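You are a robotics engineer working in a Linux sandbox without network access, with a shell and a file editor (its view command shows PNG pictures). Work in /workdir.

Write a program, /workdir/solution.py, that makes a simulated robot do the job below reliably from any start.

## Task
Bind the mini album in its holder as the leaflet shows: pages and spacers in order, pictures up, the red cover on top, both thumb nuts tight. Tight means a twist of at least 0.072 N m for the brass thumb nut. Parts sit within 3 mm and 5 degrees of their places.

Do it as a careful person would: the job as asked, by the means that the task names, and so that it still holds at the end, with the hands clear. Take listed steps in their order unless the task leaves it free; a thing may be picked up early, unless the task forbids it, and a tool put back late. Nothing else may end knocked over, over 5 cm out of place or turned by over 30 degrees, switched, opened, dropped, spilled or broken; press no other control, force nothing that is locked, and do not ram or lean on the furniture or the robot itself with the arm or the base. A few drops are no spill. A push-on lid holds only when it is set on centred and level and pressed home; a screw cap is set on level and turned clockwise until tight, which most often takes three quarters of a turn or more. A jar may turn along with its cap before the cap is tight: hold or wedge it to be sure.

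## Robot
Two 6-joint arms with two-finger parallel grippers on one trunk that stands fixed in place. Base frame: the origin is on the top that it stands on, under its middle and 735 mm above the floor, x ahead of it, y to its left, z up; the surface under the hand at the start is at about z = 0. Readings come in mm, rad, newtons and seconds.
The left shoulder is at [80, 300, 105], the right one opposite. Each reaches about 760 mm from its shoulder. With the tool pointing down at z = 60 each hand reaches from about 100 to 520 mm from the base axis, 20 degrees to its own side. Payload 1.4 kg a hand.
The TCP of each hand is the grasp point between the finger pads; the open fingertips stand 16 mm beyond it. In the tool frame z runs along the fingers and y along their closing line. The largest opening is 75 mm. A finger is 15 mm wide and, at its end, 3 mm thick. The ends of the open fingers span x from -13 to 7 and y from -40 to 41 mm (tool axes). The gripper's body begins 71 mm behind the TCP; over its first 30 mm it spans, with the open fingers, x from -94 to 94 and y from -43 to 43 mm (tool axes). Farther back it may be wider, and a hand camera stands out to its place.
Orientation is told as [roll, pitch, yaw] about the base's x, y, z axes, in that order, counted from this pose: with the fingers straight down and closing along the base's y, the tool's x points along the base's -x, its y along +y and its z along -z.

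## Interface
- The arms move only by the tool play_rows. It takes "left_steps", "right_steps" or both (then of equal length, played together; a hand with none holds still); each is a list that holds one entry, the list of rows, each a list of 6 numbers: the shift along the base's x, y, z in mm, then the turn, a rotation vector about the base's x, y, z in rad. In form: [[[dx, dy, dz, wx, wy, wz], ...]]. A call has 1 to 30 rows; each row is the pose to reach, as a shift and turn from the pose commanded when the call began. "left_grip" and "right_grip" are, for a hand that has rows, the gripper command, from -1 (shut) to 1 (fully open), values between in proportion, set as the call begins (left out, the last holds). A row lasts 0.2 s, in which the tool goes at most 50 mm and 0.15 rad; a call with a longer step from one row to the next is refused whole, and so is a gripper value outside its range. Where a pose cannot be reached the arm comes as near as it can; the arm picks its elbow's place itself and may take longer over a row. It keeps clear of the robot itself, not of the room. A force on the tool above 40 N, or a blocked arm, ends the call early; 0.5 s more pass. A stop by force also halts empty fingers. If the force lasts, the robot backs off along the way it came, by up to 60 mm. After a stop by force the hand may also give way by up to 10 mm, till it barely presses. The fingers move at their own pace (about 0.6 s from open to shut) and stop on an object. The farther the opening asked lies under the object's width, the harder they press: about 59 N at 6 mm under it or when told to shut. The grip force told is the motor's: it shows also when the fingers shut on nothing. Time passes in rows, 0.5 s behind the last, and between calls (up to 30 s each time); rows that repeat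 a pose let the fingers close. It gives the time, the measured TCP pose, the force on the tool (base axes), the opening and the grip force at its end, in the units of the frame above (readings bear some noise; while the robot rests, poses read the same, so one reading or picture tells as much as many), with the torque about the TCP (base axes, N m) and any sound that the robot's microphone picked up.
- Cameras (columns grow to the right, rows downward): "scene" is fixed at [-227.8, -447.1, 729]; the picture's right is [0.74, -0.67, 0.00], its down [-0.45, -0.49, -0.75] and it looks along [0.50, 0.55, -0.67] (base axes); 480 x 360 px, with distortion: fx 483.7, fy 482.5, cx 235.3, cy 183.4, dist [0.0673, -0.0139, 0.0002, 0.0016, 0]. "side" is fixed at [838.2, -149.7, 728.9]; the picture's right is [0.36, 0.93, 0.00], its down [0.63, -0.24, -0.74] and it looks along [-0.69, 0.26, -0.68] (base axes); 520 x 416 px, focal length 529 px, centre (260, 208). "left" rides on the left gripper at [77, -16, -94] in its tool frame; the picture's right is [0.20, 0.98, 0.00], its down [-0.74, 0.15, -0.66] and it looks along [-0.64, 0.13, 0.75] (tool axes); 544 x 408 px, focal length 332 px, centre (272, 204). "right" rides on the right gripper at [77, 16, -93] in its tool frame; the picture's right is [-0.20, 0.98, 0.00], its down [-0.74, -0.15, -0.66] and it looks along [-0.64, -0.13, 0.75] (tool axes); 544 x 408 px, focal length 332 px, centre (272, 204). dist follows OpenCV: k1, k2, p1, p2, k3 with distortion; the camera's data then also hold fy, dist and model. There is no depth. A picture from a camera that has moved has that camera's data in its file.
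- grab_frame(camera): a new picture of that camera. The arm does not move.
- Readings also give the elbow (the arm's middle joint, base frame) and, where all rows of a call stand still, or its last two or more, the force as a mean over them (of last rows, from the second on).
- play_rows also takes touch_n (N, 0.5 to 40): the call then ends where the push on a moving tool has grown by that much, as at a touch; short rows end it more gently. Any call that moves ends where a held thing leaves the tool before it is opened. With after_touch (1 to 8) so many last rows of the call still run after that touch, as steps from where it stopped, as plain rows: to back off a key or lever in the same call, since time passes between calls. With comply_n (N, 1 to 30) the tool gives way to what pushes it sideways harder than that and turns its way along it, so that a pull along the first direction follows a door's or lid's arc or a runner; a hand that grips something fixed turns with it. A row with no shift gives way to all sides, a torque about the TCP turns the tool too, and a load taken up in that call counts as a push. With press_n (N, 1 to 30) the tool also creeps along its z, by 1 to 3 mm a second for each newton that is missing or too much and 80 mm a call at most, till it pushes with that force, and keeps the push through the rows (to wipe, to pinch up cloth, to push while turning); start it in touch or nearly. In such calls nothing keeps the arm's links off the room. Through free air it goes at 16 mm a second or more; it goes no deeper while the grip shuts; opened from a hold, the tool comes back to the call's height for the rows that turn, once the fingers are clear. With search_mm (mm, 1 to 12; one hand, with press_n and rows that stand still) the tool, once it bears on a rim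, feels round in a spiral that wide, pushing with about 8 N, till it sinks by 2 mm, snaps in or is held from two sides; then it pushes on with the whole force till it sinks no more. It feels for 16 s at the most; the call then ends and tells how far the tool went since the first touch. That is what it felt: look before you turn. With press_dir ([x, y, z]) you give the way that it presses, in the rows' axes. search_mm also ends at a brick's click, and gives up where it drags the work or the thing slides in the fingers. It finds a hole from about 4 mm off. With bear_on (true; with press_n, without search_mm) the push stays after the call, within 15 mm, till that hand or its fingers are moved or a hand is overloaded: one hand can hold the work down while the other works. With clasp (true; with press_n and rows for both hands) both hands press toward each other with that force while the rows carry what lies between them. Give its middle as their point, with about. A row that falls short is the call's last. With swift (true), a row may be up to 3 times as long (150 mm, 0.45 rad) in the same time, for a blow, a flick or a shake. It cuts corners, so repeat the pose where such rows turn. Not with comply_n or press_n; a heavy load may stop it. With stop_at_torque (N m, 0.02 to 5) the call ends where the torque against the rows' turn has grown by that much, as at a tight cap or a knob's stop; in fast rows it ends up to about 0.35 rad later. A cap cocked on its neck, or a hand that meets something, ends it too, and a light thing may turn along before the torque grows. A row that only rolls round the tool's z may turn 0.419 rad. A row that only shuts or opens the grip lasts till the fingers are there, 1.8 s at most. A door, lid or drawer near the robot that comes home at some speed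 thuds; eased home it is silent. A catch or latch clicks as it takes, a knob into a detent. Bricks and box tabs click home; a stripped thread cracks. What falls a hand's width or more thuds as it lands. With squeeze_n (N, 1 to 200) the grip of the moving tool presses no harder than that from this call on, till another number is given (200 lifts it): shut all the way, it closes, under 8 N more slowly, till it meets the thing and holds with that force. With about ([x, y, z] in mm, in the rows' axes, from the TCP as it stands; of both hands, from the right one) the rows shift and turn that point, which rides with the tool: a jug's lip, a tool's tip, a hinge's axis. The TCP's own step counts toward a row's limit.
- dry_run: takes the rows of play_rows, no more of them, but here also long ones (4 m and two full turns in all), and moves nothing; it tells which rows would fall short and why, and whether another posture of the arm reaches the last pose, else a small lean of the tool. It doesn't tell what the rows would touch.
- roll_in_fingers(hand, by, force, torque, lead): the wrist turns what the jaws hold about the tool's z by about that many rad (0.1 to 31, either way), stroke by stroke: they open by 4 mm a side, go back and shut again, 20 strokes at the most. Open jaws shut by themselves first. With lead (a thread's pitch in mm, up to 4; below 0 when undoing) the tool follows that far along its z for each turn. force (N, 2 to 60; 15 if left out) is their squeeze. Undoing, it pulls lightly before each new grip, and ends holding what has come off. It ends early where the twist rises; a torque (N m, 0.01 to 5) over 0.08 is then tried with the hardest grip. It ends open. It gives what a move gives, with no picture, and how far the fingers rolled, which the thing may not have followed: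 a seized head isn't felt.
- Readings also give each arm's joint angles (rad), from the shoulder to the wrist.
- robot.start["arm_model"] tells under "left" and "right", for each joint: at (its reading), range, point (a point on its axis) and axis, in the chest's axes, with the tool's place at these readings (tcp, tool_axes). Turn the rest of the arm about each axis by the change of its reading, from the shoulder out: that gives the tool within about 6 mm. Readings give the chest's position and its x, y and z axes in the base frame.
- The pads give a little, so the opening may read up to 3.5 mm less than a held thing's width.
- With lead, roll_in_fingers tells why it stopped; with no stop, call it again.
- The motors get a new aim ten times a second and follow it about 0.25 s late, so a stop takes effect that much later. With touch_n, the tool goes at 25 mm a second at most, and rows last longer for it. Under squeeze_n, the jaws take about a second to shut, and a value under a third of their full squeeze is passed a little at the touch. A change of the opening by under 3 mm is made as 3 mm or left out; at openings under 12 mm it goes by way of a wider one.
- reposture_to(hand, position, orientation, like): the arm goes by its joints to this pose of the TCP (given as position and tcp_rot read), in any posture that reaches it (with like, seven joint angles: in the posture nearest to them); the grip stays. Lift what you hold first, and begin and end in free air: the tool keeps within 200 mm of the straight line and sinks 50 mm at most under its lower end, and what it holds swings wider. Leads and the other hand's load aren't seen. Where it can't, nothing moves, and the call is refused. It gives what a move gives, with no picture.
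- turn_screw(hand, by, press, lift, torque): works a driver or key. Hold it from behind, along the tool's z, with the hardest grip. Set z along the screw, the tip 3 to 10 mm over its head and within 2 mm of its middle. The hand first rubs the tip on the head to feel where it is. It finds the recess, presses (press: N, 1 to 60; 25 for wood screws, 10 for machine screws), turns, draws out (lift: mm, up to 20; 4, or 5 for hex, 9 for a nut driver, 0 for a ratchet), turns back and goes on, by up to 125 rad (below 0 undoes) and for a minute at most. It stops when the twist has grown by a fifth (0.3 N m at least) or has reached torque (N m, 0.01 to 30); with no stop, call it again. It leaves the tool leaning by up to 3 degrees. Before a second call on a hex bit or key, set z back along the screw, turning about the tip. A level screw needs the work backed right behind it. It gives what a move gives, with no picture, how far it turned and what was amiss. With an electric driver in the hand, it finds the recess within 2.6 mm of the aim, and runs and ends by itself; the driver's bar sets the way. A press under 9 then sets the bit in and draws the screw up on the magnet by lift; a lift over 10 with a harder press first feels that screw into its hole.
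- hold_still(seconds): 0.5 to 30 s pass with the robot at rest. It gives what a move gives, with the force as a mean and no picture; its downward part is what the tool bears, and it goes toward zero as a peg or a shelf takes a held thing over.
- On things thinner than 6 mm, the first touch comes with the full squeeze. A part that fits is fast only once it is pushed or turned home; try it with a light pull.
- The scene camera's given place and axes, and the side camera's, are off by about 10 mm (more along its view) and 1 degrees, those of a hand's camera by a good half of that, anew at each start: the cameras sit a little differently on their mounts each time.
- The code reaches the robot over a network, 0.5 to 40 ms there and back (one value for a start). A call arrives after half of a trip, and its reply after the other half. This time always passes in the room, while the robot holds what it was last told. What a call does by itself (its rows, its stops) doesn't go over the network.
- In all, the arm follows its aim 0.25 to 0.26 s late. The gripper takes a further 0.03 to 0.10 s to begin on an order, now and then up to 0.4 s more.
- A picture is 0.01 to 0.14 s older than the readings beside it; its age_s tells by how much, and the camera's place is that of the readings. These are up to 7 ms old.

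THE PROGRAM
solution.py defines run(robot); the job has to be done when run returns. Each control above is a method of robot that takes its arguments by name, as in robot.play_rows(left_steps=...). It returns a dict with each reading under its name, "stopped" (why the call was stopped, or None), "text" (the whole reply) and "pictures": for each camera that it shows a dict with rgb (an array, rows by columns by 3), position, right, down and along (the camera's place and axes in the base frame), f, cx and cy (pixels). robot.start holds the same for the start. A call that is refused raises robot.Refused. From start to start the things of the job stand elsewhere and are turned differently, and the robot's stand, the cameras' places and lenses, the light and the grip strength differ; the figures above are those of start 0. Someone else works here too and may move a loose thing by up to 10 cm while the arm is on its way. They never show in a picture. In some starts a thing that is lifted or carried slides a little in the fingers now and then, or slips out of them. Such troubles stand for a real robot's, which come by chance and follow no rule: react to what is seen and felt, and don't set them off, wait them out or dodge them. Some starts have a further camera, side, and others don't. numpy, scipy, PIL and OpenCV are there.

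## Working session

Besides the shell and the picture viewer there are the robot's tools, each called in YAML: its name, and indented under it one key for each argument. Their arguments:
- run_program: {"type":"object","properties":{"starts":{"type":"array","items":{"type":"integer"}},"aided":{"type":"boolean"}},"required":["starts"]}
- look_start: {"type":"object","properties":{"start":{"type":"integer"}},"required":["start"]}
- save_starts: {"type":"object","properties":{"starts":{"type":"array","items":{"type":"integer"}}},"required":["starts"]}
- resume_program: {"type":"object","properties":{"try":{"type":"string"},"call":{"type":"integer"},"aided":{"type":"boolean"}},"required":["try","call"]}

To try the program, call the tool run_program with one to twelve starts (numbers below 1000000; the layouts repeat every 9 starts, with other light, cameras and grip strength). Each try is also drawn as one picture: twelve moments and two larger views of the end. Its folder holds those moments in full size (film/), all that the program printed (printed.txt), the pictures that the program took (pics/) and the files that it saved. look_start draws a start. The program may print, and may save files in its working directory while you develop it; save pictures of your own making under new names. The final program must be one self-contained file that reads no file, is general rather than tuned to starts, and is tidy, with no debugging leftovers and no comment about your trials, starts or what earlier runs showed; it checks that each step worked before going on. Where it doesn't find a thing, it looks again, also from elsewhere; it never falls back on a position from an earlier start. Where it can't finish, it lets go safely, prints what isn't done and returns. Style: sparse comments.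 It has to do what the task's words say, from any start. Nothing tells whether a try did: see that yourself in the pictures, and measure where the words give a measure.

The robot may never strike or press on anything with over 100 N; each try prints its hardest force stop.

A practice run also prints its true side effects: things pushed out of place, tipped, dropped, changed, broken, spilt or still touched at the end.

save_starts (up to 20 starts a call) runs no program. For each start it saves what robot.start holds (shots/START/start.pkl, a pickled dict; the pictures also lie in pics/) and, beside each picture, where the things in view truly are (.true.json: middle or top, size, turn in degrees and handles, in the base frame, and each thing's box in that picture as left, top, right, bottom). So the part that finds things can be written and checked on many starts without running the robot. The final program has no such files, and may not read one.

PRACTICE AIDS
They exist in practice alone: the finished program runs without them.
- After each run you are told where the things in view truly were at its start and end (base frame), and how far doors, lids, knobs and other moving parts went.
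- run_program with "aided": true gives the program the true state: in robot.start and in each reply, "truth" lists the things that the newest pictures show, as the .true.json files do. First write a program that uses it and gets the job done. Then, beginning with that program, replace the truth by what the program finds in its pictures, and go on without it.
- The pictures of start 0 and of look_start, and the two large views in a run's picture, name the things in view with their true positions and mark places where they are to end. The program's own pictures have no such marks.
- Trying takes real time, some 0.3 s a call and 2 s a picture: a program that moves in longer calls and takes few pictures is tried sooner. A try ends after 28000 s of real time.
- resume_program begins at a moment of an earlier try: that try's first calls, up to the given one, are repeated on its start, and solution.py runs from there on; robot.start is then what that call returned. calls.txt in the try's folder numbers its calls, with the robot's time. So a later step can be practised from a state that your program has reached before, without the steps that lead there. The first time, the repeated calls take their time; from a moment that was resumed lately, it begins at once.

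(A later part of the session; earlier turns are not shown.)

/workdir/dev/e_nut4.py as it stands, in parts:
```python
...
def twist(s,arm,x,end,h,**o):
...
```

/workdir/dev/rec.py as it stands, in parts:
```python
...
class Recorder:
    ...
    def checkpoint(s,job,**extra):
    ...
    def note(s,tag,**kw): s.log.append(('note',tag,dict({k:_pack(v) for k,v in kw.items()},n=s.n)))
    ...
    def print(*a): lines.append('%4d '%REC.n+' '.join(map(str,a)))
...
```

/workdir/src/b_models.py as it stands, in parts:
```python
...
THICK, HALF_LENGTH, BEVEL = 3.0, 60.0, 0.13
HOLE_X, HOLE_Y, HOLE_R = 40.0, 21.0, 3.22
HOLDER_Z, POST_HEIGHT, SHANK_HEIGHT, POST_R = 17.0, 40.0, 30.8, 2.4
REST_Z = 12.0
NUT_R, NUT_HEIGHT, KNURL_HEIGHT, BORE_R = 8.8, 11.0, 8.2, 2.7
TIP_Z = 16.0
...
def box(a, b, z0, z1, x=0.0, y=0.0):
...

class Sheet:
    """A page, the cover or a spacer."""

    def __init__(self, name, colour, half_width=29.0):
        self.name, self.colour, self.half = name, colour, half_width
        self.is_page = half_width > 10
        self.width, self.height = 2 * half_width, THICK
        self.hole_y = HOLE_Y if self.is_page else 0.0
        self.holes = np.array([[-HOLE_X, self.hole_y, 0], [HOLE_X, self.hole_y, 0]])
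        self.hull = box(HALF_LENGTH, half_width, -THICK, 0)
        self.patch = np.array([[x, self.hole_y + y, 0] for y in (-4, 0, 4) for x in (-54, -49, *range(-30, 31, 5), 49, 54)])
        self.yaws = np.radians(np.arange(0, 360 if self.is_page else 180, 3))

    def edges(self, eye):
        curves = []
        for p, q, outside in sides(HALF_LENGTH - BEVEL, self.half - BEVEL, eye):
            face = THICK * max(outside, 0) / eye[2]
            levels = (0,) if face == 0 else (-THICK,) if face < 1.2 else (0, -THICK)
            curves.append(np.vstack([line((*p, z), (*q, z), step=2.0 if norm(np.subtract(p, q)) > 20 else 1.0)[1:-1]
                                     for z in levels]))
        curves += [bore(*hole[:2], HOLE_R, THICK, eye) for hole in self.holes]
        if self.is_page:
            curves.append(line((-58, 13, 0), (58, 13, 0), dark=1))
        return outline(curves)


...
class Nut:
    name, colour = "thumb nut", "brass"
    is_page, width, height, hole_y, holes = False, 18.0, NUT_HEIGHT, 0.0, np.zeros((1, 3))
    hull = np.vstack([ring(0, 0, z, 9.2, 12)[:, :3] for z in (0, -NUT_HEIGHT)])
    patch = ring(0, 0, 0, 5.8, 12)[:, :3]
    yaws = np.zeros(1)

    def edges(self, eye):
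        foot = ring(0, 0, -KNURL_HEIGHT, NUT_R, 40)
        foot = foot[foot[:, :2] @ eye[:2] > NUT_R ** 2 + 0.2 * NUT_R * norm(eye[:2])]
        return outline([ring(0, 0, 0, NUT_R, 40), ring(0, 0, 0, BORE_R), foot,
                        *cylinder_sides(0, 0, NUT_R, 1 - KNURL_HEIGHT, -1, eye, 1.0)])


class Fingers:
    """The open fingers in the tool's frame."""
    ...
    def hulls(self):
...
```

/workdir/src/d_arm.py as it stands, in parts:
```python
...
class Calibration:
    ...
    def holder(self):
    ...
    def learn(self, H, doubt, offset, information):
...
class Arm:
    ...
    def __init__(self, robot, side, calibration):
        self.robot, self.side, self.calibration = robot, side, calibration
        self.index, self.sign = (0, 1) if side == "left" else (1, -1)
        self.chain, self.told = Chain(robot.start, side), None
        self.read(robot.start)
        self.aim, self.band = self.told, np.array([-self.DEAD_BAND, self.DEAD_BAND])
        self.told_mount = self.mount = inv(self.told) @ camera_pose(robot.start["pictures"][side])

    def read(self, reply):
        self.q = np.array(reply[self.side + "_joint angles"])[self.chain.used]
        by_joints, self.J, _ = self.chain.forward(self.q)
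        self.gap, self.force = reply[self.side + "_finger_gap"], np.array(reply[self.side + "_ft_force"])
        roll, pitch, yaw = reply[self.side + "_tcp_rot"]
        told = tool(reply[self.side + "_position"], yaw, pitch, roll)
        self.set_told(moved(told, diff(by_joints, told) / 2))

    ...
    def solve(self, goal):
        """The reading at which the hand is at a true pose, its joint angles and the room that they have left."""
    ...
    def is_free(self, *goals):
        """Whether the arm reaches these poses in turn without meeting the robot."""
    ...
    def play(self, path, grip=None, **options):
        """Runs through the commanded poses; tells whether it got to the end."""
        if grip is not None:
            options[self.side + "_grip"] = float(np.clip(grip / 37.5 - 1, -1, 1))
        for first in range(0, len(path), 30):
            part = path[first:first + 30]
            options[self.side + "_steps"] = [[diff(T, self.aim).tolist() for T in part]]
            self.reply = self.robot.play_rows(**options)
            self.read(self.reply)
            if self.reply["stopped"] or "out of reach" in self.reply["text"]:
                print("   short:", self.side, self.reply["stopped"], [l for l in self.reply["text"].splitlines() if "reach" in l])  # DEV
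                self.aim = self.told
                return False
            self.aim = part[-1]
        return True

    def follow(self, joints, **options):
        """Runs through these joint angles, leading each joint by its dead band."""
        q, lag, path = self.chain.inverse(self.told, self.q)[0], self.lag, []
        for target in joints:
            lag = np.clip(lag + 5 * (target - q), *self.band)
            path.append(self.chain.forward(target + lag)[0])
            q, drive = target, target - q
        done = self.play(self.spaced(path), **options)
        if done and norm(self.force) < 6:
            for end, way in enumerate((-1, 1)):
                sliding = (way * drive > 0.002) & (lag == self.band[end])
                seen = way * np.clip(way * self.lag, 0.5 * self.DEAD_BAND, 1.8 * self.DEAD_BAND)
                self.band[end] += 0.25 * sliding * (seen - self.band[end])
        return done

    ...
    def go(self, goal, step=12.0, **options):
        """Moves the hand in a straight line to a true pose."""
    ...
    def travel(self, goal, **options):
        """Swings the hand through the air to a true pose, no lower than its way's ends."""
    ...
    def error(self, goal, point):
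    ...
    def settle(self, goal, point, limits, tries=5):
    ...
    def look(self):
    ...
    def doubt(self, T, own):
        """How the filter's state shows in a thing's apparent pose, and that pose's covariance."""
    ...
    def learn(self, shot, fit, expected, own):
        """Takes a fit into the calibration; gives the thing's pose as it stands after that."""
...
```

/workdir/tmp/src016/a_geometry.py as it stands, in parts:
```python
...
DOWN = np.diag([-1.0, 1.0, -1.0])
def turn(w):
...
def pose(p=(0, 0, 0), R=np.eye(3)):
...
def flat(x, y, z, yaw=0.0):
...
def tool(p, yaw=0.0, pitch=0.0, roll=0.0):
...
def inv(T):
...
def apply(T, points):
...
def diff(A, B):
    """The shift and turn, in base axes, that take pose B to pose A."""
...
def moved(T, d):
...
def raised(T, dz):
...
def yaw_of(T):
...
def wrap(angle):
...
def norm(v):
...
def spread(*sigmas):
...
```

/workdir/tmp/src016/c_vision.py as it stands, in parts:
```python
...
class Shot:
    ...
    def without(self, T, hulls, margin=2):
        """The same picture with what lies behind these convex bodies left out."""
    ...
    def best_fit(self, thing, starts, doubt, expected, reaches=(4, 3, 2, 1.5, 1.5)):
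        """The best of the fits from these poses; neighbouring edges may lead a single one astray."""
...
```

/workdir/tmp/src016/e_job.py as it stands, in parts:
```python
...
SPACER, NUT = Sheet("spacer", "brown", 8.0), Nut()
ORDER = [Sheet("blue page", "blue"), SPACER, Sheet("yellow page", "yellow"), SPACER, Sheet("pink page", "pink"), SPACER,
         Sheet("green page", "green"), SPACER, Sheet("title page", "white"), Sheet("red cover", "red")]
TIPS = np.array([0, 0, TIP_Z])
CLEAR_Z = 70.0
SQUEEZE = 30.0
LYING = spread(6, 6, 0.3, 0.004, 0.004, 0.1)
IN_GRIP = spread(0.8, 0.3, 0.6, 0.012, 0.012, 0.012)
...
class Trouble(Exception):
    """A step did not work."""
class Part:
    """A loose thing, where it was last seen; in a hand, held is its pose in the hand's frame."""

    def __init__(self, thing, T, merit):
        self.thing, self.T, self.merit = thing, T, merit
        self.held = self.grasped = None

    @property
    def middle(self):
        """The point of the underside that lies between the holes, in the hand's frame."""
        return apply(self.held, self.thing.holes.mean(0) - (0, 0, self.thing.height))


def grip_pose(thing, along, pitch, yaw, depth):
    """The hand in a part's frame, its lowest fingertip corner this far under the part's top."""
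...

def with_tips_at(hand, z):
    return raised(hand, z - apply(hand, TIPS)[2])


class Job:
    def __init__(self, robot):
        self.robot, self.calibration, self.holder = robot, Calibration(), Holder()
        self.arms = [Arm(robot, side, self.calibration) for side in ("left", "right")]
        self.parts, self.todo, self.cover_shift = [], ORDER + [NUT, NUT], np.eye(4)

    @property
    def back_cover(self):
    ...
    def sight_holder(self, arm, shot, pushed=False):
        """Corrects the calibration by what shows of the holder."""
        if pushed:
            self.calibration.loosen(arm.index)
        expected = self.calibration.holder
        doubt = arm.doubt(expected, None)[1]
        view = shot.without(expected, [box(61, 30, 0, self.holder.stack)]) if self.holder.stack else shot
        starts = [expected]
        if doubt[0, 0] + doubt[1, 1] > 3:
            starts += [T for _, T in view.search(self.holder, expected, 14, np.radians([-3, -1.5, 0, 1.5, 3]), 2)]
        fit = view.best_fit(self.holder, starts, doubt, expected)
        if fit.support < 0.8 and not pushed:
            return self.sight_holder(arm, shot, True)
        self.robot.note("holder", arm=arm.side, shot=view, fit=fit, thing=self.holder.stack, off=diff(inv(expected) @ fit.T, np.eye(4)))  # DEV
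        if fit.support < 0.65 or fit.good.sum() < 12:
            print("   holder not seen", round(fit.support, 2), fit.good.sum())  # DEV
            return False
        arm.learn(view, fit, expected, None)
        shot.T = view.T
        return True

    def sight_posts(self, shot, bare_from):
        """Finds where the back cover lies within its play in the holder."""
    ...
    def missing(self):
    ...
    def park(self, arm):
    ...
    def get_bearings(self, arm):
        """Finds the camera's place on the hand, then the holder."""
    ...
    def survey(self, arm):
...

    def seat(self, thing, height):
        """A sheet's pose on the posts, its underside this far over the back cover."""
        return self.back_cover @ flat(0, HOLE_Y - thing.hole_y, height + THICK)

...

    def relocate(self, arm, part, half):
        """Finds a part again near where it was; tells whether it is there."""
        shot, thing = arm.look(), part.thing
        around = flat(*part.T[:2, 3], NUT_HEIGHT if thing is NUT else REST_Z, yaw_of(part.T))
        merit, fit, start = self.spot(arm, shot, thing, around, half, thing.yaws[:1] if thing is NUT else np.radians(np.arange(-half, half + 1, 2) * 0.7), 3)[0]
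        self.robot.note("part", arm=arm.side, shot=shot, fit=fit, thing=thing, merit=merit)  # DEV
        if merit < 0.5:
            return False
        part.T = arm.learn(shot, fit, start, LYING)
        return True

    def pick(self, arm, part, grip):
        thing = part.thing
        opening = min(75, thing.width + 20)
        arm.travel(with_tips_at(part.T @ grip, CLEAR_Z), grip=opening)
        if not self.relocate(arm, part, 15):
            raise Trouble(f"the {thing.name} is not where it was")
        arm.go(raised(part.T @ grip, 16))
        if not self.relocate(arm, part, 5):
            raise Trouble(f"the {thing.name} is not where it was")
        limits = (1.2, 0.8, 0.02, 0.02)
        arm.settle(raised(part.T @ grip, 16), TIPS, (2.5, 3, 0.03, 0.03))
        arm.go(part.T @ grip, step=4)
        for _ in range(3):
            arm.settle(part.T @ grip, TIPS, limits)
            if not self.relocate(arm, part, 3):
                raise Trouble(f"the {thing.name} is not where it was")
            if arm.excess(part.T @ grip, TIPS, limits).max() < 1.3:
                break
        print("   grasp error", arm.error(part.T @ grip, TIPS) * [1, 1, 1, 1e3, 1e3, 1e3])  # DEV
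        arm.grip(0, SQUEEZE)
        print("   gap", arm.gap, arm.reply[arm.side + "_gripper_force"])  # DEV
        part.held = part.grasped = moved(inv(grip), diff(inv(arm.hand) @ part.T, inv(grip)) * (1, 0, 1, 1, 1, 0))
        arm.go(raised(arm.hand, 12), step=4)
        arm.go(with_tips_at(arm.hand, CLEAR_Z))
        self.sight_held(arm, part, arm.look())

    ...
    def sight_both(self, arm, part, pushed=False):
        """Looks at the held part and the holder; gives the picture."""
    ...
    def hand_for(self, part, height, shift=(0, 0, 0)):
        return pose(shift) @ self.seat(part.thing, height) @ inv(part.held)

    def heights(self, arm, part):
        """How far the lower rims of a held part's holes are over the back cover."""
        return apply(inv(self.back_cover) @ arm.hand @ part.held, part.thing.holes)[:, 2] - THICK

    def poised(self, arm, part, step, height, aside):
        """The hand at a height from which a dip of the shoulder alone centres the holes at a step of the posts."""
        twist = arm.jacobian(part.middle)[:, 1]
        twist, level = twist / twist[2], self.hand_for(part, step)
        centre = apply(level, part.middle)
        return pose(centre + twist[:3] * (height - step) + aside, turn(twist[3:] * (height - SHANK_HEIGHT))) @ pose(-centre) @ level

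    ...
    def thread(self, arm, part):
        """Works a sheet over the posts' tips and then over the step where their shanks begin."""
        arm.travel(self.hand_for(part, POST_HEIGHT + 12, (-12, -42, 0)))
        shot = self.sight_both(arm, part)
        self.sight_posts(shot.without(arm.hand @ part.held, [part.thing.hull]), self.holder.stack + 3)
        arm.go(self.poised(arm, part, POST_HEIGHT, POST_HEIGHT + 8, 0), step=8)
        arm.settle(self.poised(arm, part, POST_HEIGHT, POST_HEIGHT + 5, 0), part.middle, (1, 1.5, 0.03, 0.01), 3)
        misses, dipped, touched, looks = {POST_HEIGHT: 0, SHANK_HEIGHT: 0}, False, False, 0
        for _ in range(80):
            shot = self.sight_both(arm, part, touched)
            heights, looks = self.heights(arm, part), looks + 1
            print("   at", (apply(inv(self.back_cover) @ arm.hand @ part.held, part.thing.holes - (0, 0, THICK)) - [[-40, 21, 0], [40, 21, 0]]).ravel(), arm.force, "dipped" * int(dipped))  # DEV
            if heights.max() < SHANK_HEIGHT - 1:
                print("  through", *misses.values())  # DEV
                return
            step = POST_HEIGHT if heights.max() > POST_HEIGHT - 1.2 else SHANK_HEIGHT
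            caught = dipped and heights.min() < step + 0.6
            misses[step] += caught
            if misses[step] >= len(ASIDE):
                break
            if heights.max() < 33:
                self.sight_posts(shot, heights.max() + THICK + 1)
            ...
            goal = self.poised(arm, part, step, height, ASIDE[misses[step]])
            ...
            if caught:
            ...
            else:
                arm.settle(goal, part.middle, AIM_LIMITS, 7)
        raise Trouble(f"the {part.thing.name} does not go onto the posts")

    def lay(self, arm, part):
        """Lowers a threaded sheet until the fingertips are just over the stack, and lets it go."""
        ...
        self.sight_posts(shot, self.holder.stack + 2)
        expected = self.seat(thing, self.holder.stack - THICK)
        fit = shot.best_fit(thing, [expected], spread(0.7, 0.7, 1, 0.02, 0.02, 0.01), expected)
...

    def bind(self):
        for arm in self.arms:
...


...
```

resume_program:
  try: "019_start0"
  call: 645
  aided: true

```text
start 0: the program ran to its end; ended at 995 s after 117 calls; force stops 0; side effects: none; picture: runs/020_start0/film.png
truly, at the start (base frame, mm): blue album page middle [227.0, -127.0, 12.0], turned -79.0 degrees; chipboard spacer middle [344.0, 234.0, 11.0], turned -1.0 degrees; yellow album page middle [203.0, 377.0, 12.0], turned -85.0 degrees; chipboard spacer middle [346.0, -73.0, 11.0], turned 4.0 degrees; pink album page middle [210.0, -41.0, 12.0], turned -79.0 degrees; chipboard spacer middle [390.0, 233.0, 11.0], turned -1.0 degrees; green album page middle [218.0, 202.0, 12.0], turned -85.0 degrees; chipboard spacer middle [392.0, -70.0, 11.0], turned 4.0 degrees; white title page middle [210.0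, 289.0, 11.0], turned -85.0 degrees; album front cover middle [244.0, -214.0, 11.0], turned -79.0 degrees; brass thumb nut middle [369.0, 99.0, 6.0], turned -97.0 degrees; brass thumb nut middle [396.0, 29.0, 6.0], turned -103.0 degrees; spacer rest middle [367.0, 233.0, 5.0], turned -1.0 degrees; album leaflet middle [538.0, 226.0, 133.0], turned -92.0 degrees; letter t type block middle [549.0, -223.0, 12.0], turned 3.0 degrees; wood furniture strip middle [492.0, -155.0, 6.0], turned 90.0 degrees
truly, at the end (base frame, mm): blue album page middle [242.0, 85.0, 20.0], turned -90.0 degrees; chipboard spacer middle [241.0, 106.0, 33.0], turned -91.0 degrees; yellow album page middle [241.0, 85.0, 26.0], turned -91.0 degrees; pink album page middle [241.0, 85.0, 32.0], turned -91.0 degrees; chipboard spacer middle [241.0, 106.0, 39.0], turned -91.0 degrees; green album page middle [242.0, 85.0, 38.0], turned -91.0 degrees; white title page middle [241.0, 85.0, 42.0], turned -91.0 degrees; album front cover middle [241.0, 85.0, 45.0], turned -91.0 degrees; brass thumb nut middle [202.0, 106.0, 52.0], turned -73.0 degrees; brass thumb nut middle [396.0, 29.0, 6.0], turned -103.0 degrees; album back cover middle [242.0, 85.0, 35.0], turned -90.0 degrees; page rest middle [210.0, 289.0, 5.0], turned -85.0 degrees; spacer rest middle [367.0, 233.0, 5.0], turned -1.0 degrees; page rest middle [227.0, -127.0, 5.0], turned -79.0 degrees; spacer rest middle [369.0, -72.0, 5.0], turned 4.0 degrees; wood furniture strip middle [492.0, -155.0, 6.0], turned 90.0 degrees
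 -2.00 told -109 F [ 3.3 -1.7  0.4] M [-1. -9. 26.] t6 0.093 lag6 -34 gap 16.9 33.7 thumb [201.0, 106.0, 52.0] y-72 t1 back  [241.0, 85.0, 36.0] y-91 t1  
 756 sq 30 yaw -2.25 told -125 F [ 2.7 -2.5  0.2] M [-1.  0. 12.] t6 -0.041 lag6 -14 gap 16.6 31.8 thumb [201.0, 106.0, 52.0] y-72 t1 back  [241.0, 85.0, 36.0] y-90 t1  
 758 sq 30 yaw -2.50 told -138 F [ 2.5 -3.  -0.1] M [ 0. -5. 28.] t6 0.105 lag6 -30 gap 15.8 27.5 thumb [202.0, 106.0, 52.0] y-73 t1 back  [242.0, 85.0, 36.0] y-91 t1  
 761 back   yaw 0.50 pred [-0.9  3.1 33.8] seen [-0.9  2.6 33.6] nut [-0.1  0.2 30.1] 0.95 F [ 2.5 -2.3  0.7] Mz -0.06 lag6 15 gap 31.9 thumb [202.0, 106.0, 52.0] y-73 t0 back  [242.0, 85.0, 35.0] y-90 t0   
cpu 2
```

```bash
cd /workdir; cat runs/020_start0/out.txt | cut -c1-230
```

```text
 648 sq 12 yaw 0.25 told 19 F [-0.3  2.7  0.5] M [7. 5. 3.] t6 -0.084 lag6 -15 gap 16.4 13.0 thumb [201.0, 106.0, 52.0] y88 t0 back  [242.0, 85.0, 36.0] y-90 t0  
 650 sq 12 yaw 0.00 told 5 F [-2.1  2.9  0.7] M [-9. -3.  5.] t6 -0.083 lag6 -20 gap 16.4 12.2 thumb [202.0, 106.0, 52.0] y72 t0 back  [242.0, 85.0, 36.0] y-90 t0  
 652 sq 12 yaw -0.25 told -10 F [-0.9  1.7  1.2] M [ 2. -6.  7.] t6 0.002 lag6 -16 gap 16.4 12.2 thumb [202.0, 106.0, 52.0] y57 t0 back  [242.0, 85.0, 36.0] y-90 t0  
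 654 sq 12 yaw -0.50 told -24 F [-2.1  2.5  0.5] M [  4. -11.  10.] t6 0.033 lag6 -14 gap 16.4 11.8 thumb [202.0, 106.0, 52.0] y42 t0 back  [242.0, 85.0, 35.0] y-90 t0  
 656 sq 12 yaw -0.75 told -38 F [-1.1  2.7  0.2] M [  8. -10.   3.] t6 -0.038 lag6 -16 gap 16.4 12.1 thumb [202.0, 106.0, 52.0] y28 t0 back  [242.0, 85.0, 35.0] y-90 t0  
 658 sq 12 yaw -1.00 told -53 F [ 1.2  0.6 -1.9] M [ 9.  3. 11.] t6 0.051 lag6 -13 gap 16.4 11.6 thumb [202.0, 106.0, 52.0] y13 t0 back  [242.0, 85.0, 36.0] y-90 t0  
 660 sq 12 yaw -1.25 told -67 F [ 2.6 -3.1 -0.2] M [-1.  2. 10.] t6 0.049 lag6 -16 gap 16.2 11.9 thumb [202.0, 106.0, 52.0] y-1 t0 back  [242.0, 85.0, 36.0] y-90 t0  
 662 sq 12 yaw -1.50 told -81 F [ 2.7 -2.8  0.8] M [ 0. -3. 14.] t6 0.040 lag6 -14 gap 16.2 12.1 thumb [202.0, 106.0, 52.0] y-15 t0 back  [242.0, 85.0, 36.0] y-90 t0  
 664 sq 12 yaw -1.75 told -95 F [ 3.8 -2.7 -0.5] M [ 2. -4. 20.] t6 0.020 lag6 -20 gap 16.4 12.2 thumb [201.0, 106.0, 52.0] y-29 t1 back  [241.0, 85.0, 36.0] y-90 t1  
 666 sq 12 yaw -2.00 told -109 F [ 2.9 -2.5 -0.1] M [-4. -6. 18.] t6 0.020 lag6 -26 gap 16.7 15.4 thumb [202.0, 106.0, 52.0] y-35 t1 back  [242.0, 85.0, 36.0] y-90 t1  
 668 sq 12 yaw -2.25 told -125 F [ 2.8 -1.5  0.3] M [-4. -7. 10.] t6 -0.043 lag6 -11 gap 17.3 11.8 thumb [202.0, 106.0, 52.0] y-35 t0 back  [242.0, 85.0, 35.0] y-90 t0  
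 670 sq 12 yaw -2.50 told -139 F [ 2.3 -3.2 -0.9] M [ 0. -3.  5.] t6 -0.123 lag6 -7 gap 16.6 8.4 thumb [201.0, 107.0, 52.0] y-35 t0 back  [241.0, 86.0, 35.0] y-90 t0  
 673 back   yaw 0.50 pred [-1.  2. 35.] seen [-1.1  1.4 34.7] nut [-0.2  0.3 30.3] 0.98 F [ 1.1 -2.1 -0.1] Mz -0.05 lag6 14 gap 31.7 thumb [201.0, 107.0, 52.0] y-35 t0 back  [241.0, 86.0, 35.0] y-90 t0  
 675    checkpoint
 678 sq 12 yaw 0.25 told 19 F [-2.2  2.9 -0.1] M [14. -1. 15.] t6 -0.005 lag6 -18 gap 16.9 12.5 thumb [202.0, 106.0, 52.0] y-40 t0 back  [242.0, 85.0, 35.0] y-90 t0  
 680 sq 12 yaw 0.00 told 5 F [-2.4  0.4 -0.2] M [ 1. -4. 10.] t6 0.071 lag6 -23 gap 17.3 14.9 thumb [202.0, 106.0, 52.0] y-41 t0 back  [242.0, 85.0, 35.0] y-90 t0  
 682 sq 12 yaw -0.25 told -10 F [-1.7  1.5 -0.5] M [0. 3. 4.] t6 -0.012 lag6 -20 gap 16.6 10.7 thumb [202.0, 106.0, 52.0] y-41 t0 back  [242.0, 85.0, 35.0] y-90 t0  
 684 sq 12 yaw -0.50 told -24 F [-0.1  2.   0.1] M [ 1. -3. 17.] t6 0.090 lag6 -26 gap 16.7 12.6 thumb [202.0, 106.0, 52.0] y-42 t0 back  [242.0, 85.0, 35.0] y-90 t0  
 686 sq 12 yaw -0.75 told -38 F [-0.7  2.5  0.3] M [ 0. -1. 15.] t6 0.082 lag6 -23 gap 17.3 14.9 thumb [202.0, 106.0, 53.0] y-42 t0 back  [242.0, 85.0, 36.0] y-90 t0  
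 688 sq 12 yaw -1.00 told -53 F [0.1 4.5 0.1] M [1. 5. 0.] t6 -0.121 lag6 -11 gap 16.7 11.4 thumb [202.0, 106.0, 52.0] y-42 t0 back  [242.0, 85.0, 36.0] y-90 t0  
 690 sq 12 yaw -1.25 told -66 F [ 2.6 -2.3  1.9] M [ 1. -2. 15.] t6 0.085 lag6 -27 gap 16.6 10.8 thumb [202.0, 106.0, 52.0] y-43 t0 back  [242.0, 85.0, 35.0] y-90 t0  
 692 sq 12 yaw -1.50 told -81 F [ 2.  -1.9  0.3] M [-5.  0. 14.] t6 0.066 lag6 -17 gap 17.3 15.2 thumb [201.0, 106.0, 52.0] y-43 t0 back  [241.0, 85.0, 36.0] y-90 t0  
 694 sq 12 yaw -1.75 told -96 F [ 3.5 -1.5  2.2] M [-3.  7.  8.] t6 -0.078 lag6 -13 gap 16.9 12.3 thumb [201.0, 106.0, 52.0] y-43 t0 back  [241.0, 85.0, 36.0] y-90 t0  
 696 sq 12 yaw -2.00 told -110 F [ 2.6 -3.2 -0.1] M [-1. -4. 16.] t6 0.003 lag6 -20 gap 16.4 9.7 thumb [201.0, 106.0, 52.0] y-44 t1 back  [241.0, 85.0, 36.0] y-90 t0  
 698 sq 12 yaw -2.25 told -124 F [ 1.6 -3.4  0.4] M [ 1. -5. 15.] t6 0.004 lag6 -22 gap 17.1 14.5 thumb [201.0, 106.0, 52.0] y-45 t1 back  [241.0, 85.0, 36.0] y-90 t1  
 700 sq 12 yaw -2.50 told -139 F [ 1.8 -2.1 -0.4] M [-1. -5.  6.] t6 -0.064 lag6 -11 gap 17.1 14.1 thumb [201.0, 106.0, 52.0] y-45 t0 back  [241.0, 85.0, 36.0] y-90 t0  
 703 back   yaw 0.50 pred [-1.9  2.5 33.6] seen [-2.   1.9 33.3] nut [-0.1  0.2 30.2] 0.95 F [ 1.8 -2.8  1.4] Mz -0.01 lag6 12 gap 32.0 thumb [201.0, 106.0, 52.0] y-45 t0 back  [241.0, 85.0, 35.0] y-90 t0  
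 704    checkpoint
 707 sq 20 yaw 0.25 told 20 F [-1.7  1.4 -1.3] M [ 3. -2. 29.] t6 0.203 lag6 -39 gap 16.4 17.1 thumb [202.0, 106.0, 52.0] y-46 t0 back  [242.0, 85.0, 36.0] y-91 t0  
 709 sq 20 yaw 0.00 told 6 F [-2.6  3.2 -2.2] M [ 1. -5. 20.] t6 0.043 lag6 -32 gap 16.9 21.0 thumb [202.0, 106.0, 52.0] y-48 t0 back  [242.0, 85.0, 36.0] y-91 t0  
 711 sq 20 yaw -0.25 told -10 F [-2.   3.   1.2] M [-1. -7.  9.] t6 -0.026 lag6 -21 gap 16.7 19.6 thumb [202.0, 106.0, 53.0] y-48 t0 back  [242.0, 85.0, 36.0] y-90 t0  
 713 sq 20 yaw -0.50 told -23 F [-3.   3.4  0.1] M [ 0.  0. 20.] t6 0.115 lag6 -26 gap 16.0 16.6 thumb [202.0, 106.0, 53.0] y-49 t1 back  [242.0, 85.0, 36.0] y-91 t1  
 715 sq 20 yaw -0.75 told -38 F [-1.3  2.5 -0.1] M [ 1. -3. 20.] t6 0.146 lag6 -30 gap 16.7 20.2 thumb [202.0, 106.0, 53.0] y-51 t1 back  [242.0, 85.0, 36.0] y-90 t1  
 717 sq 20 yaw -1.00 told -52 F [ 1.8  1.  -0.8] M [ 1.  3. 11.] t6 0.021 lag6 -23 gap 16.9 21.2 thumb [202.0, 105.0, 53.0] y-51 t1 back  [242.0, 85.0, 36.0] y-90 t1  
 719 sq 20 yaw -1.25 told -67 F [ 3.  -1.7  1.3] M [1. 4. 7.] t6 -0.021 lag6 -20 gap 16.2 16.7 thumb [202.0, 106.0, 53.0] y-52 t1 back  [242.0, 85.0, 36.0] y-90 t1  
 721 sq 20 yaw -1.50 told -81 F [ 3.  -1.7  0.1] M [-3. -3. 21.] t6 0.091 lag6 -29 gap 16.6 18.9 thumb [202.0, 106.0, 52.0] y-53 t0 back  [242.0, 85.0, 36.0] y-90 t0  
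 723 sq 20 yaw -1.75 told -95 F [ 2.3 -2.4  0.1] M [ 0. -4. 14.] t6 0.028 lag6 -25 gap 16.9 21.5 thumb [201.0, 106.0, 52.0] y-54 t1 back  [241.0, 85.0, 36.0] y-90 t1  
 725 sq 20 yaw -2.00 told -111 F [ 2.7 -2.6  0.2] M [1. 0. 0.] t6 -0.152 lag6 -9 gap 16.4 18.3 thumb [201.0, 106.0, 52.0] y-54 t0 back  [241.0, 85.0, 36.0] y-90 t0  
 727 sq 20 yaw -2.25 told -123 F [ 1.6 -3.2  0. ] M [-6. -3. 20.] t6 0.062 lag6 -32 gap 16.4 17.3 thumb [201.0, 106.0, 52.0] y-55 t1 back  [241.0, 85.0, 36.0] y-91 t1  
 729 sq 20 yaw -2.50 told -138 F [ 3.4 -2.6 -0.5] M [-7. -7. 21.] t6 0.021 lag6 -28 gap 16.9 21.4 thumb [201.0, 106.0, 52.0] y-56 t1 back  [241.0, 85.0, 36.0] y-90 t1  
 732 back   yaw 0.50 pred [ 0.6  2.5 34.7] seen [ 0.7  1.8 34.2] nut [-0.2  0.3 30.6] 0.94 F [ 2.1 -2.9  0.7] Mz 0.01 lag6 18 gap 32.0 thumb [202.0, 106.0, 52.0] y-56 t0 back  [242.0, 85.0, 35.0] y-90 t0  
 733    checkpoint
 736 sq 30 yaw 0.25 told 18 F [-1.   2.2 -0.3] M [-9. -2.  6.] t6 -0.045 lag6 -15 gap 16.0 28.5 thumb [202.0, 106.0, 52.0] y-57 t0 back  [242.0, 85.0, 35.0] y-90 t0  
 738 sq 30 yaw 0.00 told 6 F [-1.7  1.9 -0.6] M [ 2. -2. 34.] t6 0.247 lag6 -45 gap 16.0 29.0 thumb [202.0, 106.0, 52.0] y-61 t0 back  [242.0, 85.0, 35.0] y-91 t0  
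 740 sq 30 yaw -0.25 told -8 F [-2.7  3.4 -0.5] M [-5.  0. 33.] t6 0.198 lag6 -42 gap 16.7 32.3 thumb [202.0, 106.0, 52.0] y-66 t0 back  [242.0, 85.0, 36.0] y-91 t0  
 742 sq 30 yaw -0.50 told -24 F [-1.4  2.5  0.1] M [ 0. -3. 13.] t6 0.053 lag6 -18 gap 16.9 28.5 thumb [202.0, 106.0, 52.0] y-67 t0 back  [242.0, 85.0, 36.0] y-90 t0  
 744 sq 30 yaw -0.75 told -39 F [-1.   2.9 -0.1] M [ 6. -2.  8.] t6 0.006 lag6 -14 gap 15.8 28.3 thumb [202.0, 105.0, 53.0] y-67 t0 back  [242.0, 84.0, 36.0] y-90 t1  
 746 sq 30 yaw -1.00 told -51 F [ 1.6 -0.1  0.6] M [-4. -3. 31.] t6 0.257 lag6 -41 gap 16.6 31.8 thumb [202.0, 106.0, 53.0] y-68 t0 back  [242.0, 85.0, 36.0] y-91 t1  
 748 sq 30 yaw -1.25 told -66 F [ 2.8 -2.2  0.7] M [-3.  1. 25.] t6 0.177 lag6 -28 gap 16.9 34.4 thumb [202.0, 106.0, 53.0] y-70 t0 back  [242.0, 85.0, 36.0] y-90 t1  
 750 sq 30 yaw -1.50 told -82 F [ 2.7 -1.8  0.7] M [-2.  3.  8.] t6 -0.024 lag6 -16 gap 16.4 30.4 thumb [201.0, 106.0, 52.0] y-70 t1 back  [241.0, 85.0, 36.0] y-90 t1  
 752 sq 30 yaw -1.75 told -94 F [ 2.3 -2.1  0.6] M [-1. -7. 34.] t6 0.229 lag6 -43 gap 16.0 29.1 thumb [202.0, 106.0, 52.0] y-71 t1 back  [242.0, 85.0, 36.0] y-91 t1  
 754 sq 30 yaw -2.00 told -109 F [ 3.3 -1.7  0.4] M [-1. -9. 26.] t6 0.093 lag6 -34 gap 16.9 33.7 thumb [201.0, 106.0, 52.0] y-72 t1 back  [241.0, 85.0, 36.0] y-91 t1  
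 756 sq 30 yaw -2.25 told -125 F [ 2.7 -2.5  0.2] M [-1.  0. 12.] t6 -0.041 lag6 -14 gap 16.6 31.8 thumb [201.0, 106.0, 52.0] y-72 t1 back  [241.0, 85.0, 36.0] y-90 t1  
 758 sq 30 yaw -2.50 told -138 F [ 2.5 -3.  -0.1] M [ 0. -5. 28.] t6 0.105 lag6 -30 gap 15.8 27.5 thumb [202.0, 106.0, 52.0] y-73 t1 back  [242.0, 85.0, 36.0] y-91 t1  
 761 back   yaw 0.50 pred [-0.9  3.1 33.8] seen [-0.9  2.6 33.6] nut [-0.1  0.2 30.1] 0.95 F [ 2.5 -2.3  0.7] Mz -0.06 lag6 15 gap 31.9 thumb [202.0, 106.0, 52.0] y-73 t0 back  [242.0, 85.0, 35.0] y-90 t0  
 762    checkpoint
```

```bash
cd /workdir
python3 - <<'E'
p='/workdir/src/d_arm.py';t=open(p).read()
t=t.replace('''        roll, pitch, yaw = reply[self.side + "_tcp_rot"]
''','''        self.twist = reply[self.side + "_wrist_torque"][2]
        roll, pitch, yaw = reply[self.side + "_tcp_rot"]
''')
t=t.replace('''                self.aim = self.told
                return False
''','''                self.aim, self.aim_known = self.told, False
                return False
''')
t=t.replace('''        self.aim, self.band = self.told, np.array([-self.DEAD_BAND, self.DEAD_BAND])
''','''        self.aim, self.aim_known, self.band = self.told, True, np.array([-self.DEAD_BAND, self.DEAD_BAND])
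''')
t=t.replace('''    def follow(self, joints, **options):''','''    def renew_aim(self):
        """A stop leaves the commanded pose unknown; in free air, this sets it anew."""
        goal = raised(self.told, 5)
        angles = Rotation.from_matrix(goal[:3, :3] @ DOWN).as_euler("xyz")
        try:
            self.read(self.robot.reposture_to(hand=self.side, position=goal[:3, 3].tolist(), orientation=angles.tolist(),
                                              like=list(self.reply[self.side + "_joint angles"])))
        except self.robot.Refused as refusal:
            print("   refused", refusal)  # DEV
            return
        self.aim, self.aim_known = goal, True

    def follow(self, joints, **options):''')
open(p,'w').write(t)
p='/workdir/src/b_models.py';t=open(p).read()
t=t.replace('''        self.width, self.height = 2 * half_width, THICK
''','''        self.width, self.height, self.threaded = 2 * half_width, THICK, SHANK_HEIGHT - 1
''')
t=t.replace('''    is_page, width, height, hole_y, holes = False, 18.0, NUT_HEIGHT, 0.0, np.zeros((1, 3))
''','''    is_page, width, height, threaded = False, 18.0, NUT_HEIGHT, POST_HEIGHT - 3.5
    hole_y, holes = 0.0, np.zeros((1, 3))
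''')
t=t.replace("NUT_R, NUT_HEIGHT, KNURL_HEIGHT, BORE_R = 8.8, 11.0, 8.2, 2.7","NUT_R, NUT_HEIGHT, KNURL_HEIGHT, BORE_R, PITCH = 8.8, 11.0, 8.2, 2.7, 0.8")
t=t.replace('''class Sheet:
    """A page, the cover or a spacer."""
''','''class Sheet:
    """A page, the cover or a spacer. It is on the posts once its underside is lower than threaded."""
''')
open(p,'w').write(t)

p='/workdir/src/e_job.py';t=open(p).read()
t=t.replace('''SQUEEZE = 30.0
''','''SQUEEZE, TURNING_SQUEEZE = 30.0, 22.0
TIGHT = 0.072
''')
t=t.replace('''    """A loose thing, where it was last seen; in a hand, held is its pose in the hand's frame."""
''','''    """A loose thing at the pose T where it was last seen.

    held and grasped are its present and its first pose in the hand's frame; seat is its place
    in the back cover's frame, at height 0.
    """
''')
t=t.replace('''        self.held = self.grasped = None
''','''        self.held = self.grasped = None
        self.seat = flat(0, HOLE_Y - thing.hole_y, thing.height)
''')
a=t.index('    def seat(self, thing, height):');b=t.index('    def relocate(')
t=t[:a]+'''    def seat(self, part, height):
        """A part's pose on the posts, its underside this far over the back cover."""
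        return raised(self.back_cover @ part.seat, height)

    def crowding(self, part, hand):
        """How near the open hand comes to the album, and how far it reaches out over what stands behind the parts."""
        points = apply(hand, np.vstack(Fingers(opening_for(part.thing)).hulls()))
        local = apply(inv(self.calibration.holder), points)
        room = min(np.linalg.norm(np.maximum(np.c_[np.abs(local[:, :2]), local[:, 2]] - corner, 0), axis=1).min()
                   for corner in ((77, 46, 0), (60, 29, self.holder.stack)))
        body = np.vstack([points, apply(hand, box(94, 43, -101, -71))])
        reach = (body[:, 0] - 0.7 * body[:, 2]).max() - self.rear
        return max(0, 10 - room) / 3 + max(0, reach - 12) / 10

    def grips(self, part):
        """The ways to take a part, as cost, the part's yaw in its seat and the hand in the part's frame."""
        thing = part.thing
        if thing is NUT:
            return [(0, -yaw, grip_pose(NUT, 0, 0, yaw, KNURL_HEIGHT)) for yaw in np.radians(np.arange(0, 360, 20))]
        alongs = {24: 0, 10: 0.6, -8: 1.0, -24: 1.6} if thing.is_page else {8: 0, -4: 0.6}
        return [(cost + 2 * abs(pitch + 0.05), 0 if thing.is_page else yaw, grip_pose(thing, along, pitch, yaw, THICK + 1.5))
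                for yaw in (0, math.pi) for along, cost in alongs.items() for pitch in (-0.35, -0.2, -0.1, 0, 0.15, 0.3, 0.45)]

    def plan(self, part):
        """The arm and the grip that suit both where a part lies and the holder."""
        ranked = []
        for arm in self.arms:
            seat = self.nut_seat(arm) if part.thing is NUT else part.seat
            for cost, yaw, grip in self.grips(part):
                hand, room = part.T @ grip, 1.0
                if norm(hand[:2, 3] - arm.chain.point[0, :2]) > 520:
                    continue
                over = raised(self.back_cover @ seat, POST_HEIGHT + 10) @ flat(0, 0, 0, yaw) @ grip
                for goal in (over, with_tips_at(hand, CLEAR_Z), hand):
                    room = min(room, arm.solve(goal)[2]) if room > 0.04 else room
                if room > 0.04:
                    if part.thing is NUT:
                        cost += norm(over[:2, 3] - arm.chain.point[0, :2]) / 100 + 0.2 * norm(diff(over, hand)[3:])
                    ranked.append((cost + 12 * max(0, 0.18 - room) + self.crowding(part, hand), arm, yaw, grip, seat))
        for cost, arm, yaw, grip, seat in sorted(ranked, key=lambda entry: entry[0]):
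            hand = part.T @ grip
            inward = pose(np.r_[arm.chain.point[0, :2] - hand[:2, 3], 0] * 8 / norm(arm.chain.point[0, :2] - hand[:2, 3]))
            if arm.is_free(with_tips_at(hand, CLEAR_Z), inward @ with_tips_at(hand, CLEAR_Z), inward @ raised(hand, -4)):
                part.T, part.seat = part.T @ flat(0, 0, 0, -yaw), seat
                print("   plan cost", round(cost, 2), "crowding", round(self.crowding(part, hand), 2), "yaw", round(yaw_of(hand), 2))  # DEV
                return arm, flat(0, 0, 0, yaw) @ grip
        raise Trouble(f"the {part.thing.name} is out of reach")

'''+t[b:]
t=t.replace('''        opening = min(75, thing.width + 20)
        arm.travel(with_tips_at(part.T @ grip, CLEAR_Z), grip=opening)
''','''        arm.travel(with_tips_at(part.T @ grip, CLEAR_Z), grip=opening_for(thing))
''')
t=t.replace('''def with_tips_at(hand, z):''','''def opening_for(thing):
    return min(75, thing.width + 18)


def with_tips_at(hand, z):''')
t=t.replace("self.seat(part.thing, height) @ inv(part.held)","self.seat(part, height) @ inv(part.held)")
t=t.replace("part.thing.holes)[:, 2] - THICK","part.thing.holes)[:, 2] - part.thing.height")
t=t.replace("turn(twist[3:] * (height - SHANK_HEIGHT))) @ pose(-centre) @ level","turn(twist[3:] * (height - part.thing.threaded - 1))) @ pose(-centre) @ level")
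t=t.replace('''        """Works a sheet over the posts' tips and then over the step where their shanks begin."""
        arm.travel(self.hand_for(part, POST_HEIGHT + 12, (-12, -42, 0)))
        shot = self.sight_both(arm, part)
        self.sight_posts(shot.without(arm.hand @ part.held, [part.thing.hull]), self.holder.stack + 3)
''','''        """Works a part over the posts' tips, and a sheet then over the step where their shanks begin."""
        thing = part.thing
        arm.travel(self.hand_for(part, POST_HEIGHT + 20) if thing is NUT else self.hand_for(part, POST_HEIGHT + 12, (-12, -42, 0)))
        shot = self.sight_both(arm, part)
        self.sight_posts(shot.without(arm.hand @ part.held, [thing.hull]), self.holder.stack + 2)
''')
t=t.replace('''(apply(inv(self.back_cover) @ arm.hand @ part.held, part.thing.holes - (0, 0, THICK)) - [[-40, 21, 0], [40, 21, 0]]).ravel()''','''(apply(inv(self.back_cover) @ arm.hand @ part.held, thing.holes) - apply(part.seat, thing.holes)).ravel()''')
t=t.replace("if heights.max() < SHANK_HEIGHT - 1:","if heights.max() < thing.threaded:")
t=t.replace("step = POST_HEIGHT if heights.max() > POST_HEIGHT - 1.2 else SHANK_HEIGHT","step = POST_HEIGHT if thing is NUT or heights.max() > POST_HEIGHT - 1.2 else SHANK_HEIGHT")
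t=t.replace('raise Trouble(f"the {part.thing.name} does not go onto the posts")','raise Trouble(f"the {thing.name} does not go onto the posts")')
t=t.replace("expected = self.seat(thing, self.holder.stack - THICK)","expected = self.seat(part, self.holder.stack - THICK)")
t=t.replace('''        self.parts, self.todo, self.cover_shift = [], ORDER + [NUT, NUT], np.eye(4)
''','''        self.parts, self.todo, self.cover_shift = [], ORDER + [NUT, NUT], np.eye(4)
        self.busy, self.rear = None, 0.0
''')
t=t.replace('''        view = shot.without(expected, [box(61, 30, 0, self.holder.stack)]) if self.holder.stack else shot
''','''        view = shot.without(expected, [box(61, 30, 0, self.holder.stack)]) if self.holder.stack else shot
        if self.holder.stack == FULL:
            view = view.without(expected, [box(9, 9, FULL, POST_HEIGHT + 6, x, HOLE_Y) for x in (-HOLE_X, HOLE_X)])
''')
t=t.replace('''TIPS = np.array([0, 0, TIP_Z])
''','''FULL = THICK * len(ORDER)
TIPS = np.array([0, 0, TIP_Z])
''')
a=t.index('    def bind(self):')
t=t[:a]+'''    # Nuts

    def stroke(self, arm, post):
        """The yaws between which a hand turns the nut on a post."""
        x, y, _ = apply(inv(self.back_cover), arm.chain.point[0])
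        middle = math.atan2(HOLE_Y - y, post - x)
        return middle + 1.5, middle - 1.5

    def nut_seat(self, arm):
        """The next post, at a yaw from which the camera sees the holder's near corner."""
        post = HOLE_X * (-1, 1)[self.todo.count(NUT) % 2]
        first, last = self.stroke(arm, post)
        outward = first + wrap(math.atan2(-HOLE_X, -post) - first + 1.5) - 1.5
        return flat(post, HOLE_Y, NUT_HEIGHT, np.clip(outward, last + 0.7, first))

    def swing(self, arm, part, yaw, height, **options):
        """Turns the hand round the post to a yaw."""
        (x, y, z), joints = part.seat[:3, 3], []
        angle = part.yaw
        for angle in np.linspace(part.yaw, yaw, 2 + int(abs(yaw - part.yaw) / 0.13))[1:]:
            part.seat = flat(x, y, z, angle)
            joints.append(arm.solve(self.hand_for(part, height))[1])
        part.yaw = yaw
        arm.follow(joints, **options)

    def sight_nut(self, arm, part, height, sure):
        """Looks at a nut on its post and gives its height; where that is sure, the nut serves as a landmark."""
        shot = arm.look()
        self.sight_holder(arm, shot, True)
        expected = self.seat(part, height)
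        own = spread(0.3, 0.3, 0.6 if sure else 3, 0.01, 0.01, 0.01)
        fit = shot.best_fit(NUT, [expected, raised(expected, -2), raised(expected, 2)], arm.doubt(expected, own)[1], expected, (6, 4, 3, 2, 1.5))
        self.robot.note("nut", arm=arm.side, shot=shot, fit=fit, thing=NUT)  # DEV
        print("   nut", round(fit.support, 2), "expected", round(height, 1), diff(inv(expected) @ fit.T, np.eye(4))[:3], arm.error(self.hand_for(part, height), TIPS)[:3])  # DEV
        if fit.support < 0.5:
            raise Trouble("the thumb nut is not on its post")
        return height + (inv(expected) @ arm.learn(shot, fit, expected, own))[2, 3]

    def screw(self, arm, part):
        """Runs a nut down stroke by stroke, until the fingers slip on it with more than the twist asked for."""
        first, last = self.stroke(arm, part.seat[0, 3])
        part.yaw = view = last + (yaw_of(part.seat) - last) % (2 * math.pi)
        height, idle, squeeze = min(self.heights(arm, part)[0], POST_HEIGHT - 5.5), [], TURNING_SQUEEZE
        for _ in range(26):
            seated, twists = height < FULL + 0.2, []
            pressing = min(self.heights(arm, part)[0], height + 1) - 1.5
            height = max(FULL, height - PITCH * (part.yaw - last) / (2 * math.pi))
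            for yaw in np.linspace(part.yaw, last, 10 if seated else 2)[1:]:
                self.swing(arm, part, yaw, pressing)
                twists.append(arm.twist)
            print("   twists", np.array(twists) * 100, "gap", arm.gap, "squeeze", squeeze)  # DEV
            idle += [] if seated else twists
            tight = seated and sorted(twists)[-2] - np.median(idle[:8]) > 1.6 * TIGHT
            squeeze = min(40, squeeze + 2 * seated)
            arm.grip(opening_for(NUT) - 4)
            part.held = inv(grip_pose(NUT, 0, 0, 0, KNURL_HEIGHT - 0.7))
            if tight:
                self.swing(arm, part, view, height + 3)
                height = self.sight_nut(arm, part, height, False)
                arm.go(with_tips_at(arm.hand, CLEAR_Z + 10), step=8)
                if height > FULL + 1.5:
                    break
                return
            self.swing(arm, part, first, height)
            self.sight_nut(arm, part, height, True)
            arm.settle(self.hand_for(part, height), TIPS, (0.8, 1.2, 0.03, 0.05), 4)
            arm.grip(0, squeeze)
        raise Trouble("the thumb nut does not screw down")

    # The whole

    def take_turn(self, arm):
        if self.busy not in (None, arm):
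            self.park(self.busy)
        self.busy = arm

    def recover(self):
        arm = self.busy
        arm.go(with_tips_at(arm.hand, CLEAR_Z + 20), step=8, grip=75)
        if not arm.aim_known:
            arm.renew_aim()
        for arm in sorted(self.arms, key=lambda other: other is not self.busy):
            if self.missing():
                self.take_turn(arm)
                self.survey(arm)

    def work(self):
        troubles = 0
        while self.todo:
            self.robot.checkpoint(self)  # DEV
            thing = self.todo[0]
            part = max((p for p in self.parts if p.thing is thing), key=lambda p: p.merit)
            self.parts.remove(part)
            try:
                arm, grip = self.plan(part)
                print(thing.name, arm.side, apply(grip, TIPS), round(math.asin(grip[0, 2]), 2))  # DEV
                self.take_turn(arm)
                self.pick(arm, part, grip)
                self.thread(arm, part)
                if thing is NUT:
                    self.screw(arm, part)
                else:
                    self.lay(arm, part)
                self.todo.pop(0)
            except Trouble as trouble:
                print("Trouble:", trouble)
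                self.robot.checkpoint(self, part=part)  # DEV
                troubles += 1
                if troubles > 3:
                    raise
                self.recover()
        self.park(self.busy)

    def bind(self):
        for arm in self.arms:
            self.take_turn(arm)
            self.get_bearings(arm)
            self.survey(arm)
        self.rear = max(apply(p.T, p.thing.hull)[:, 0].max() for p in self.parts if p.merit > 0.75)
        for p in self.parts: print("  ", p.thing.name, p.T[:3, 3], round(math.degrees(yaw_of(p.T))), round(p.merit, 2))  # DEV
        self.work()


def run(robot):
    Job(robot).bind()
'''
open(p,'w').write(t)
E
cat > dev/e_nut5.py <<'E'
def resume(s):
    s.busy=None; s.rear=405.
    for a in s.arms: a.aim_known=True
    for p in s.parts: p.seat=flat(0,0,0)
    arm=s.arms[0]
    def lags(tag):
        for g in (tool((300,300,120)),tool((240,250,100),0.3,0.1),tool((300,300,120)),tool((240,250,100),0.3,0.1)):
            arm.travel(g); print(tag,arm.lag*1e3)
    s.work()
    lags('before')
    arm.play([moved(arm.aim,np.array([10.*i,5*i,3*i,0,0,0.1*i])) for i in range(1,8)],touch_n=0.5); print(arm.reply['stopped'],arm.aim_known)
    b=arm.band.copy(); lags('stopped'); arm.band=b; print(arm.told[:3,3]); arm.renew_aim(); print(arm.told[:3,3],arm.lag*1e3); lags('renewed')
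E
python3 dev/build.py dev/e_nut5.py 016_start0 516
```

```text
1223 lines
```

resume_program:
  try: "016_start0"
  call: 516
  aided: true

```text
start 0: the program ran to its end; ended at 1452 s after 564 calls; force stops 0; side effects: none; picture: runs/021_start0/film.png
truly, at the start (base frame, mm): blue album page middle [227.0, -127.0, 12.0], turned -79.0 degrees; chipboard spacer middle [344.0, 234.0, 11.0], turned -1.0 degrees; yellow album page middle [203.0, 377.0, 12.0], turned -85.0 degrees; chipboard spacer middle [346.0, -73.0, 11.0], turned 4.0 degrees; pink album page middle [210.0, -41.0, 12.0], turned -79.0 degrees; chipboard spacer middle [390.0, 233.0, 11.0], turned -1.0 degrees; green album page middle [218.0, 202.0, 12.0], turned -85.0 degrees; chipboard spacer middle [392.0, -70.0, 11.0], turned 4.0 degrees; white title page middle [210.0, 289.0, 11.0], turned -85.0 degrees; album front cover middle [244.0, -214.0, 11.0], turned -79.0 degrees; brass thumb nut middle [369.0, 99.0, 6.0], turned -97.0 degrees; brass thumb nut middle [396.0, 29.0, 6.0], turned -103.0 degrees; spacer rest middle [367.0, 233.0, 5.0], turned -1.0 degrees; album leaflet middle [538.0, 226.0, 133.0], turned -92.0 degrees; letter t type block middle [549.0, -223.0, 12.0], turned 3.0 degrees; wood furniture strip middle [492.0, -155.0, 6.0], turned 90.0 degrees
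truly, at the end (base frame, mm): blue album page middle [243.0, 85.0, 20.0], turned -90.0 degrees; chipboard spacer middle [241.0, 105.0, 33.0], turned -90.0 degrees; yellow album page middle [242.0, 85.0, 26.0], turned -91.0 degrees; chipboard spacer middle [243.0, 106.0, 21.0], turned -91.0 degrees; pink album page middle [241.0, 84.0, 32.0], turned -91.0 degrees; chipboard spacer middle [241.0, 105.0, 39.0], turned -90.0 degrees; green album page middle [242.0, 84.0, 38.0], turned -90.0 degrees; chipboard spacer middle [243.0, 105.0, 27.0], turned -90.0 degrees; white title page middle [241.0, 85.0, 42.0], turned -91.0 degrees; album front cover middle [241.0, 85.0, 45.0], turned -90.0 degrees; brass thumb nut middle [282.0, 106.0, 52.0], turned -161.0 degrees; brass thumb nut middle [202.0, 106.0, 52.0], turned -67.0 degrees; page rest middle [210.0, 289.0, 5.0], turned -85.0 degrees; spacer rest middle [367.0, 233.0, 5.0], turned -1.0 degrees; album back cover middle [242.0, 85.0, 35.0], turned -90.0 degrees; page rest middle [227.0, -127.0, 5.0], turned -79.0 degrees
1 -25.5  17.9   0.1 -10.6  15.8]
1071 stopped in row 1 (left hand): the force on the tool changed by as much as was asked; the commanded pose now lies on the row's line, as far along as the tool got False
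1072 stopped [-14.9  11.9 -16.7  -0.4  10.   -7.3]
1073 stopped [  1.  -19.8  16.2  -0.3 -11.9  24.8]
1074 stopped [-11.3  21.1 -19.2  -1.9  11.9   0.1]
1075 stopped [ -0.2 -20.4  19.5   0.5 -12.4  26.2]
1075 [245.7 249.4  98.6]
1076 [243.9 249.7  99.1] [ -0.   -3.4 -16.9  11.6  -0.9  -2.3]
1077 renewed [ -7.6  15.6 -24.6  -0.8   8.7 -12.4]
1078 renewed [  3.1  -9.1   9.6   3.9 -12.6   7.3]
1079 renewed [ -2.8  12.4 -16.7   2.3  10.6  -6.5]
1080 renewed [  4.6 -12.    5.1   4.  -13.    7.4] 
cpu 16
```

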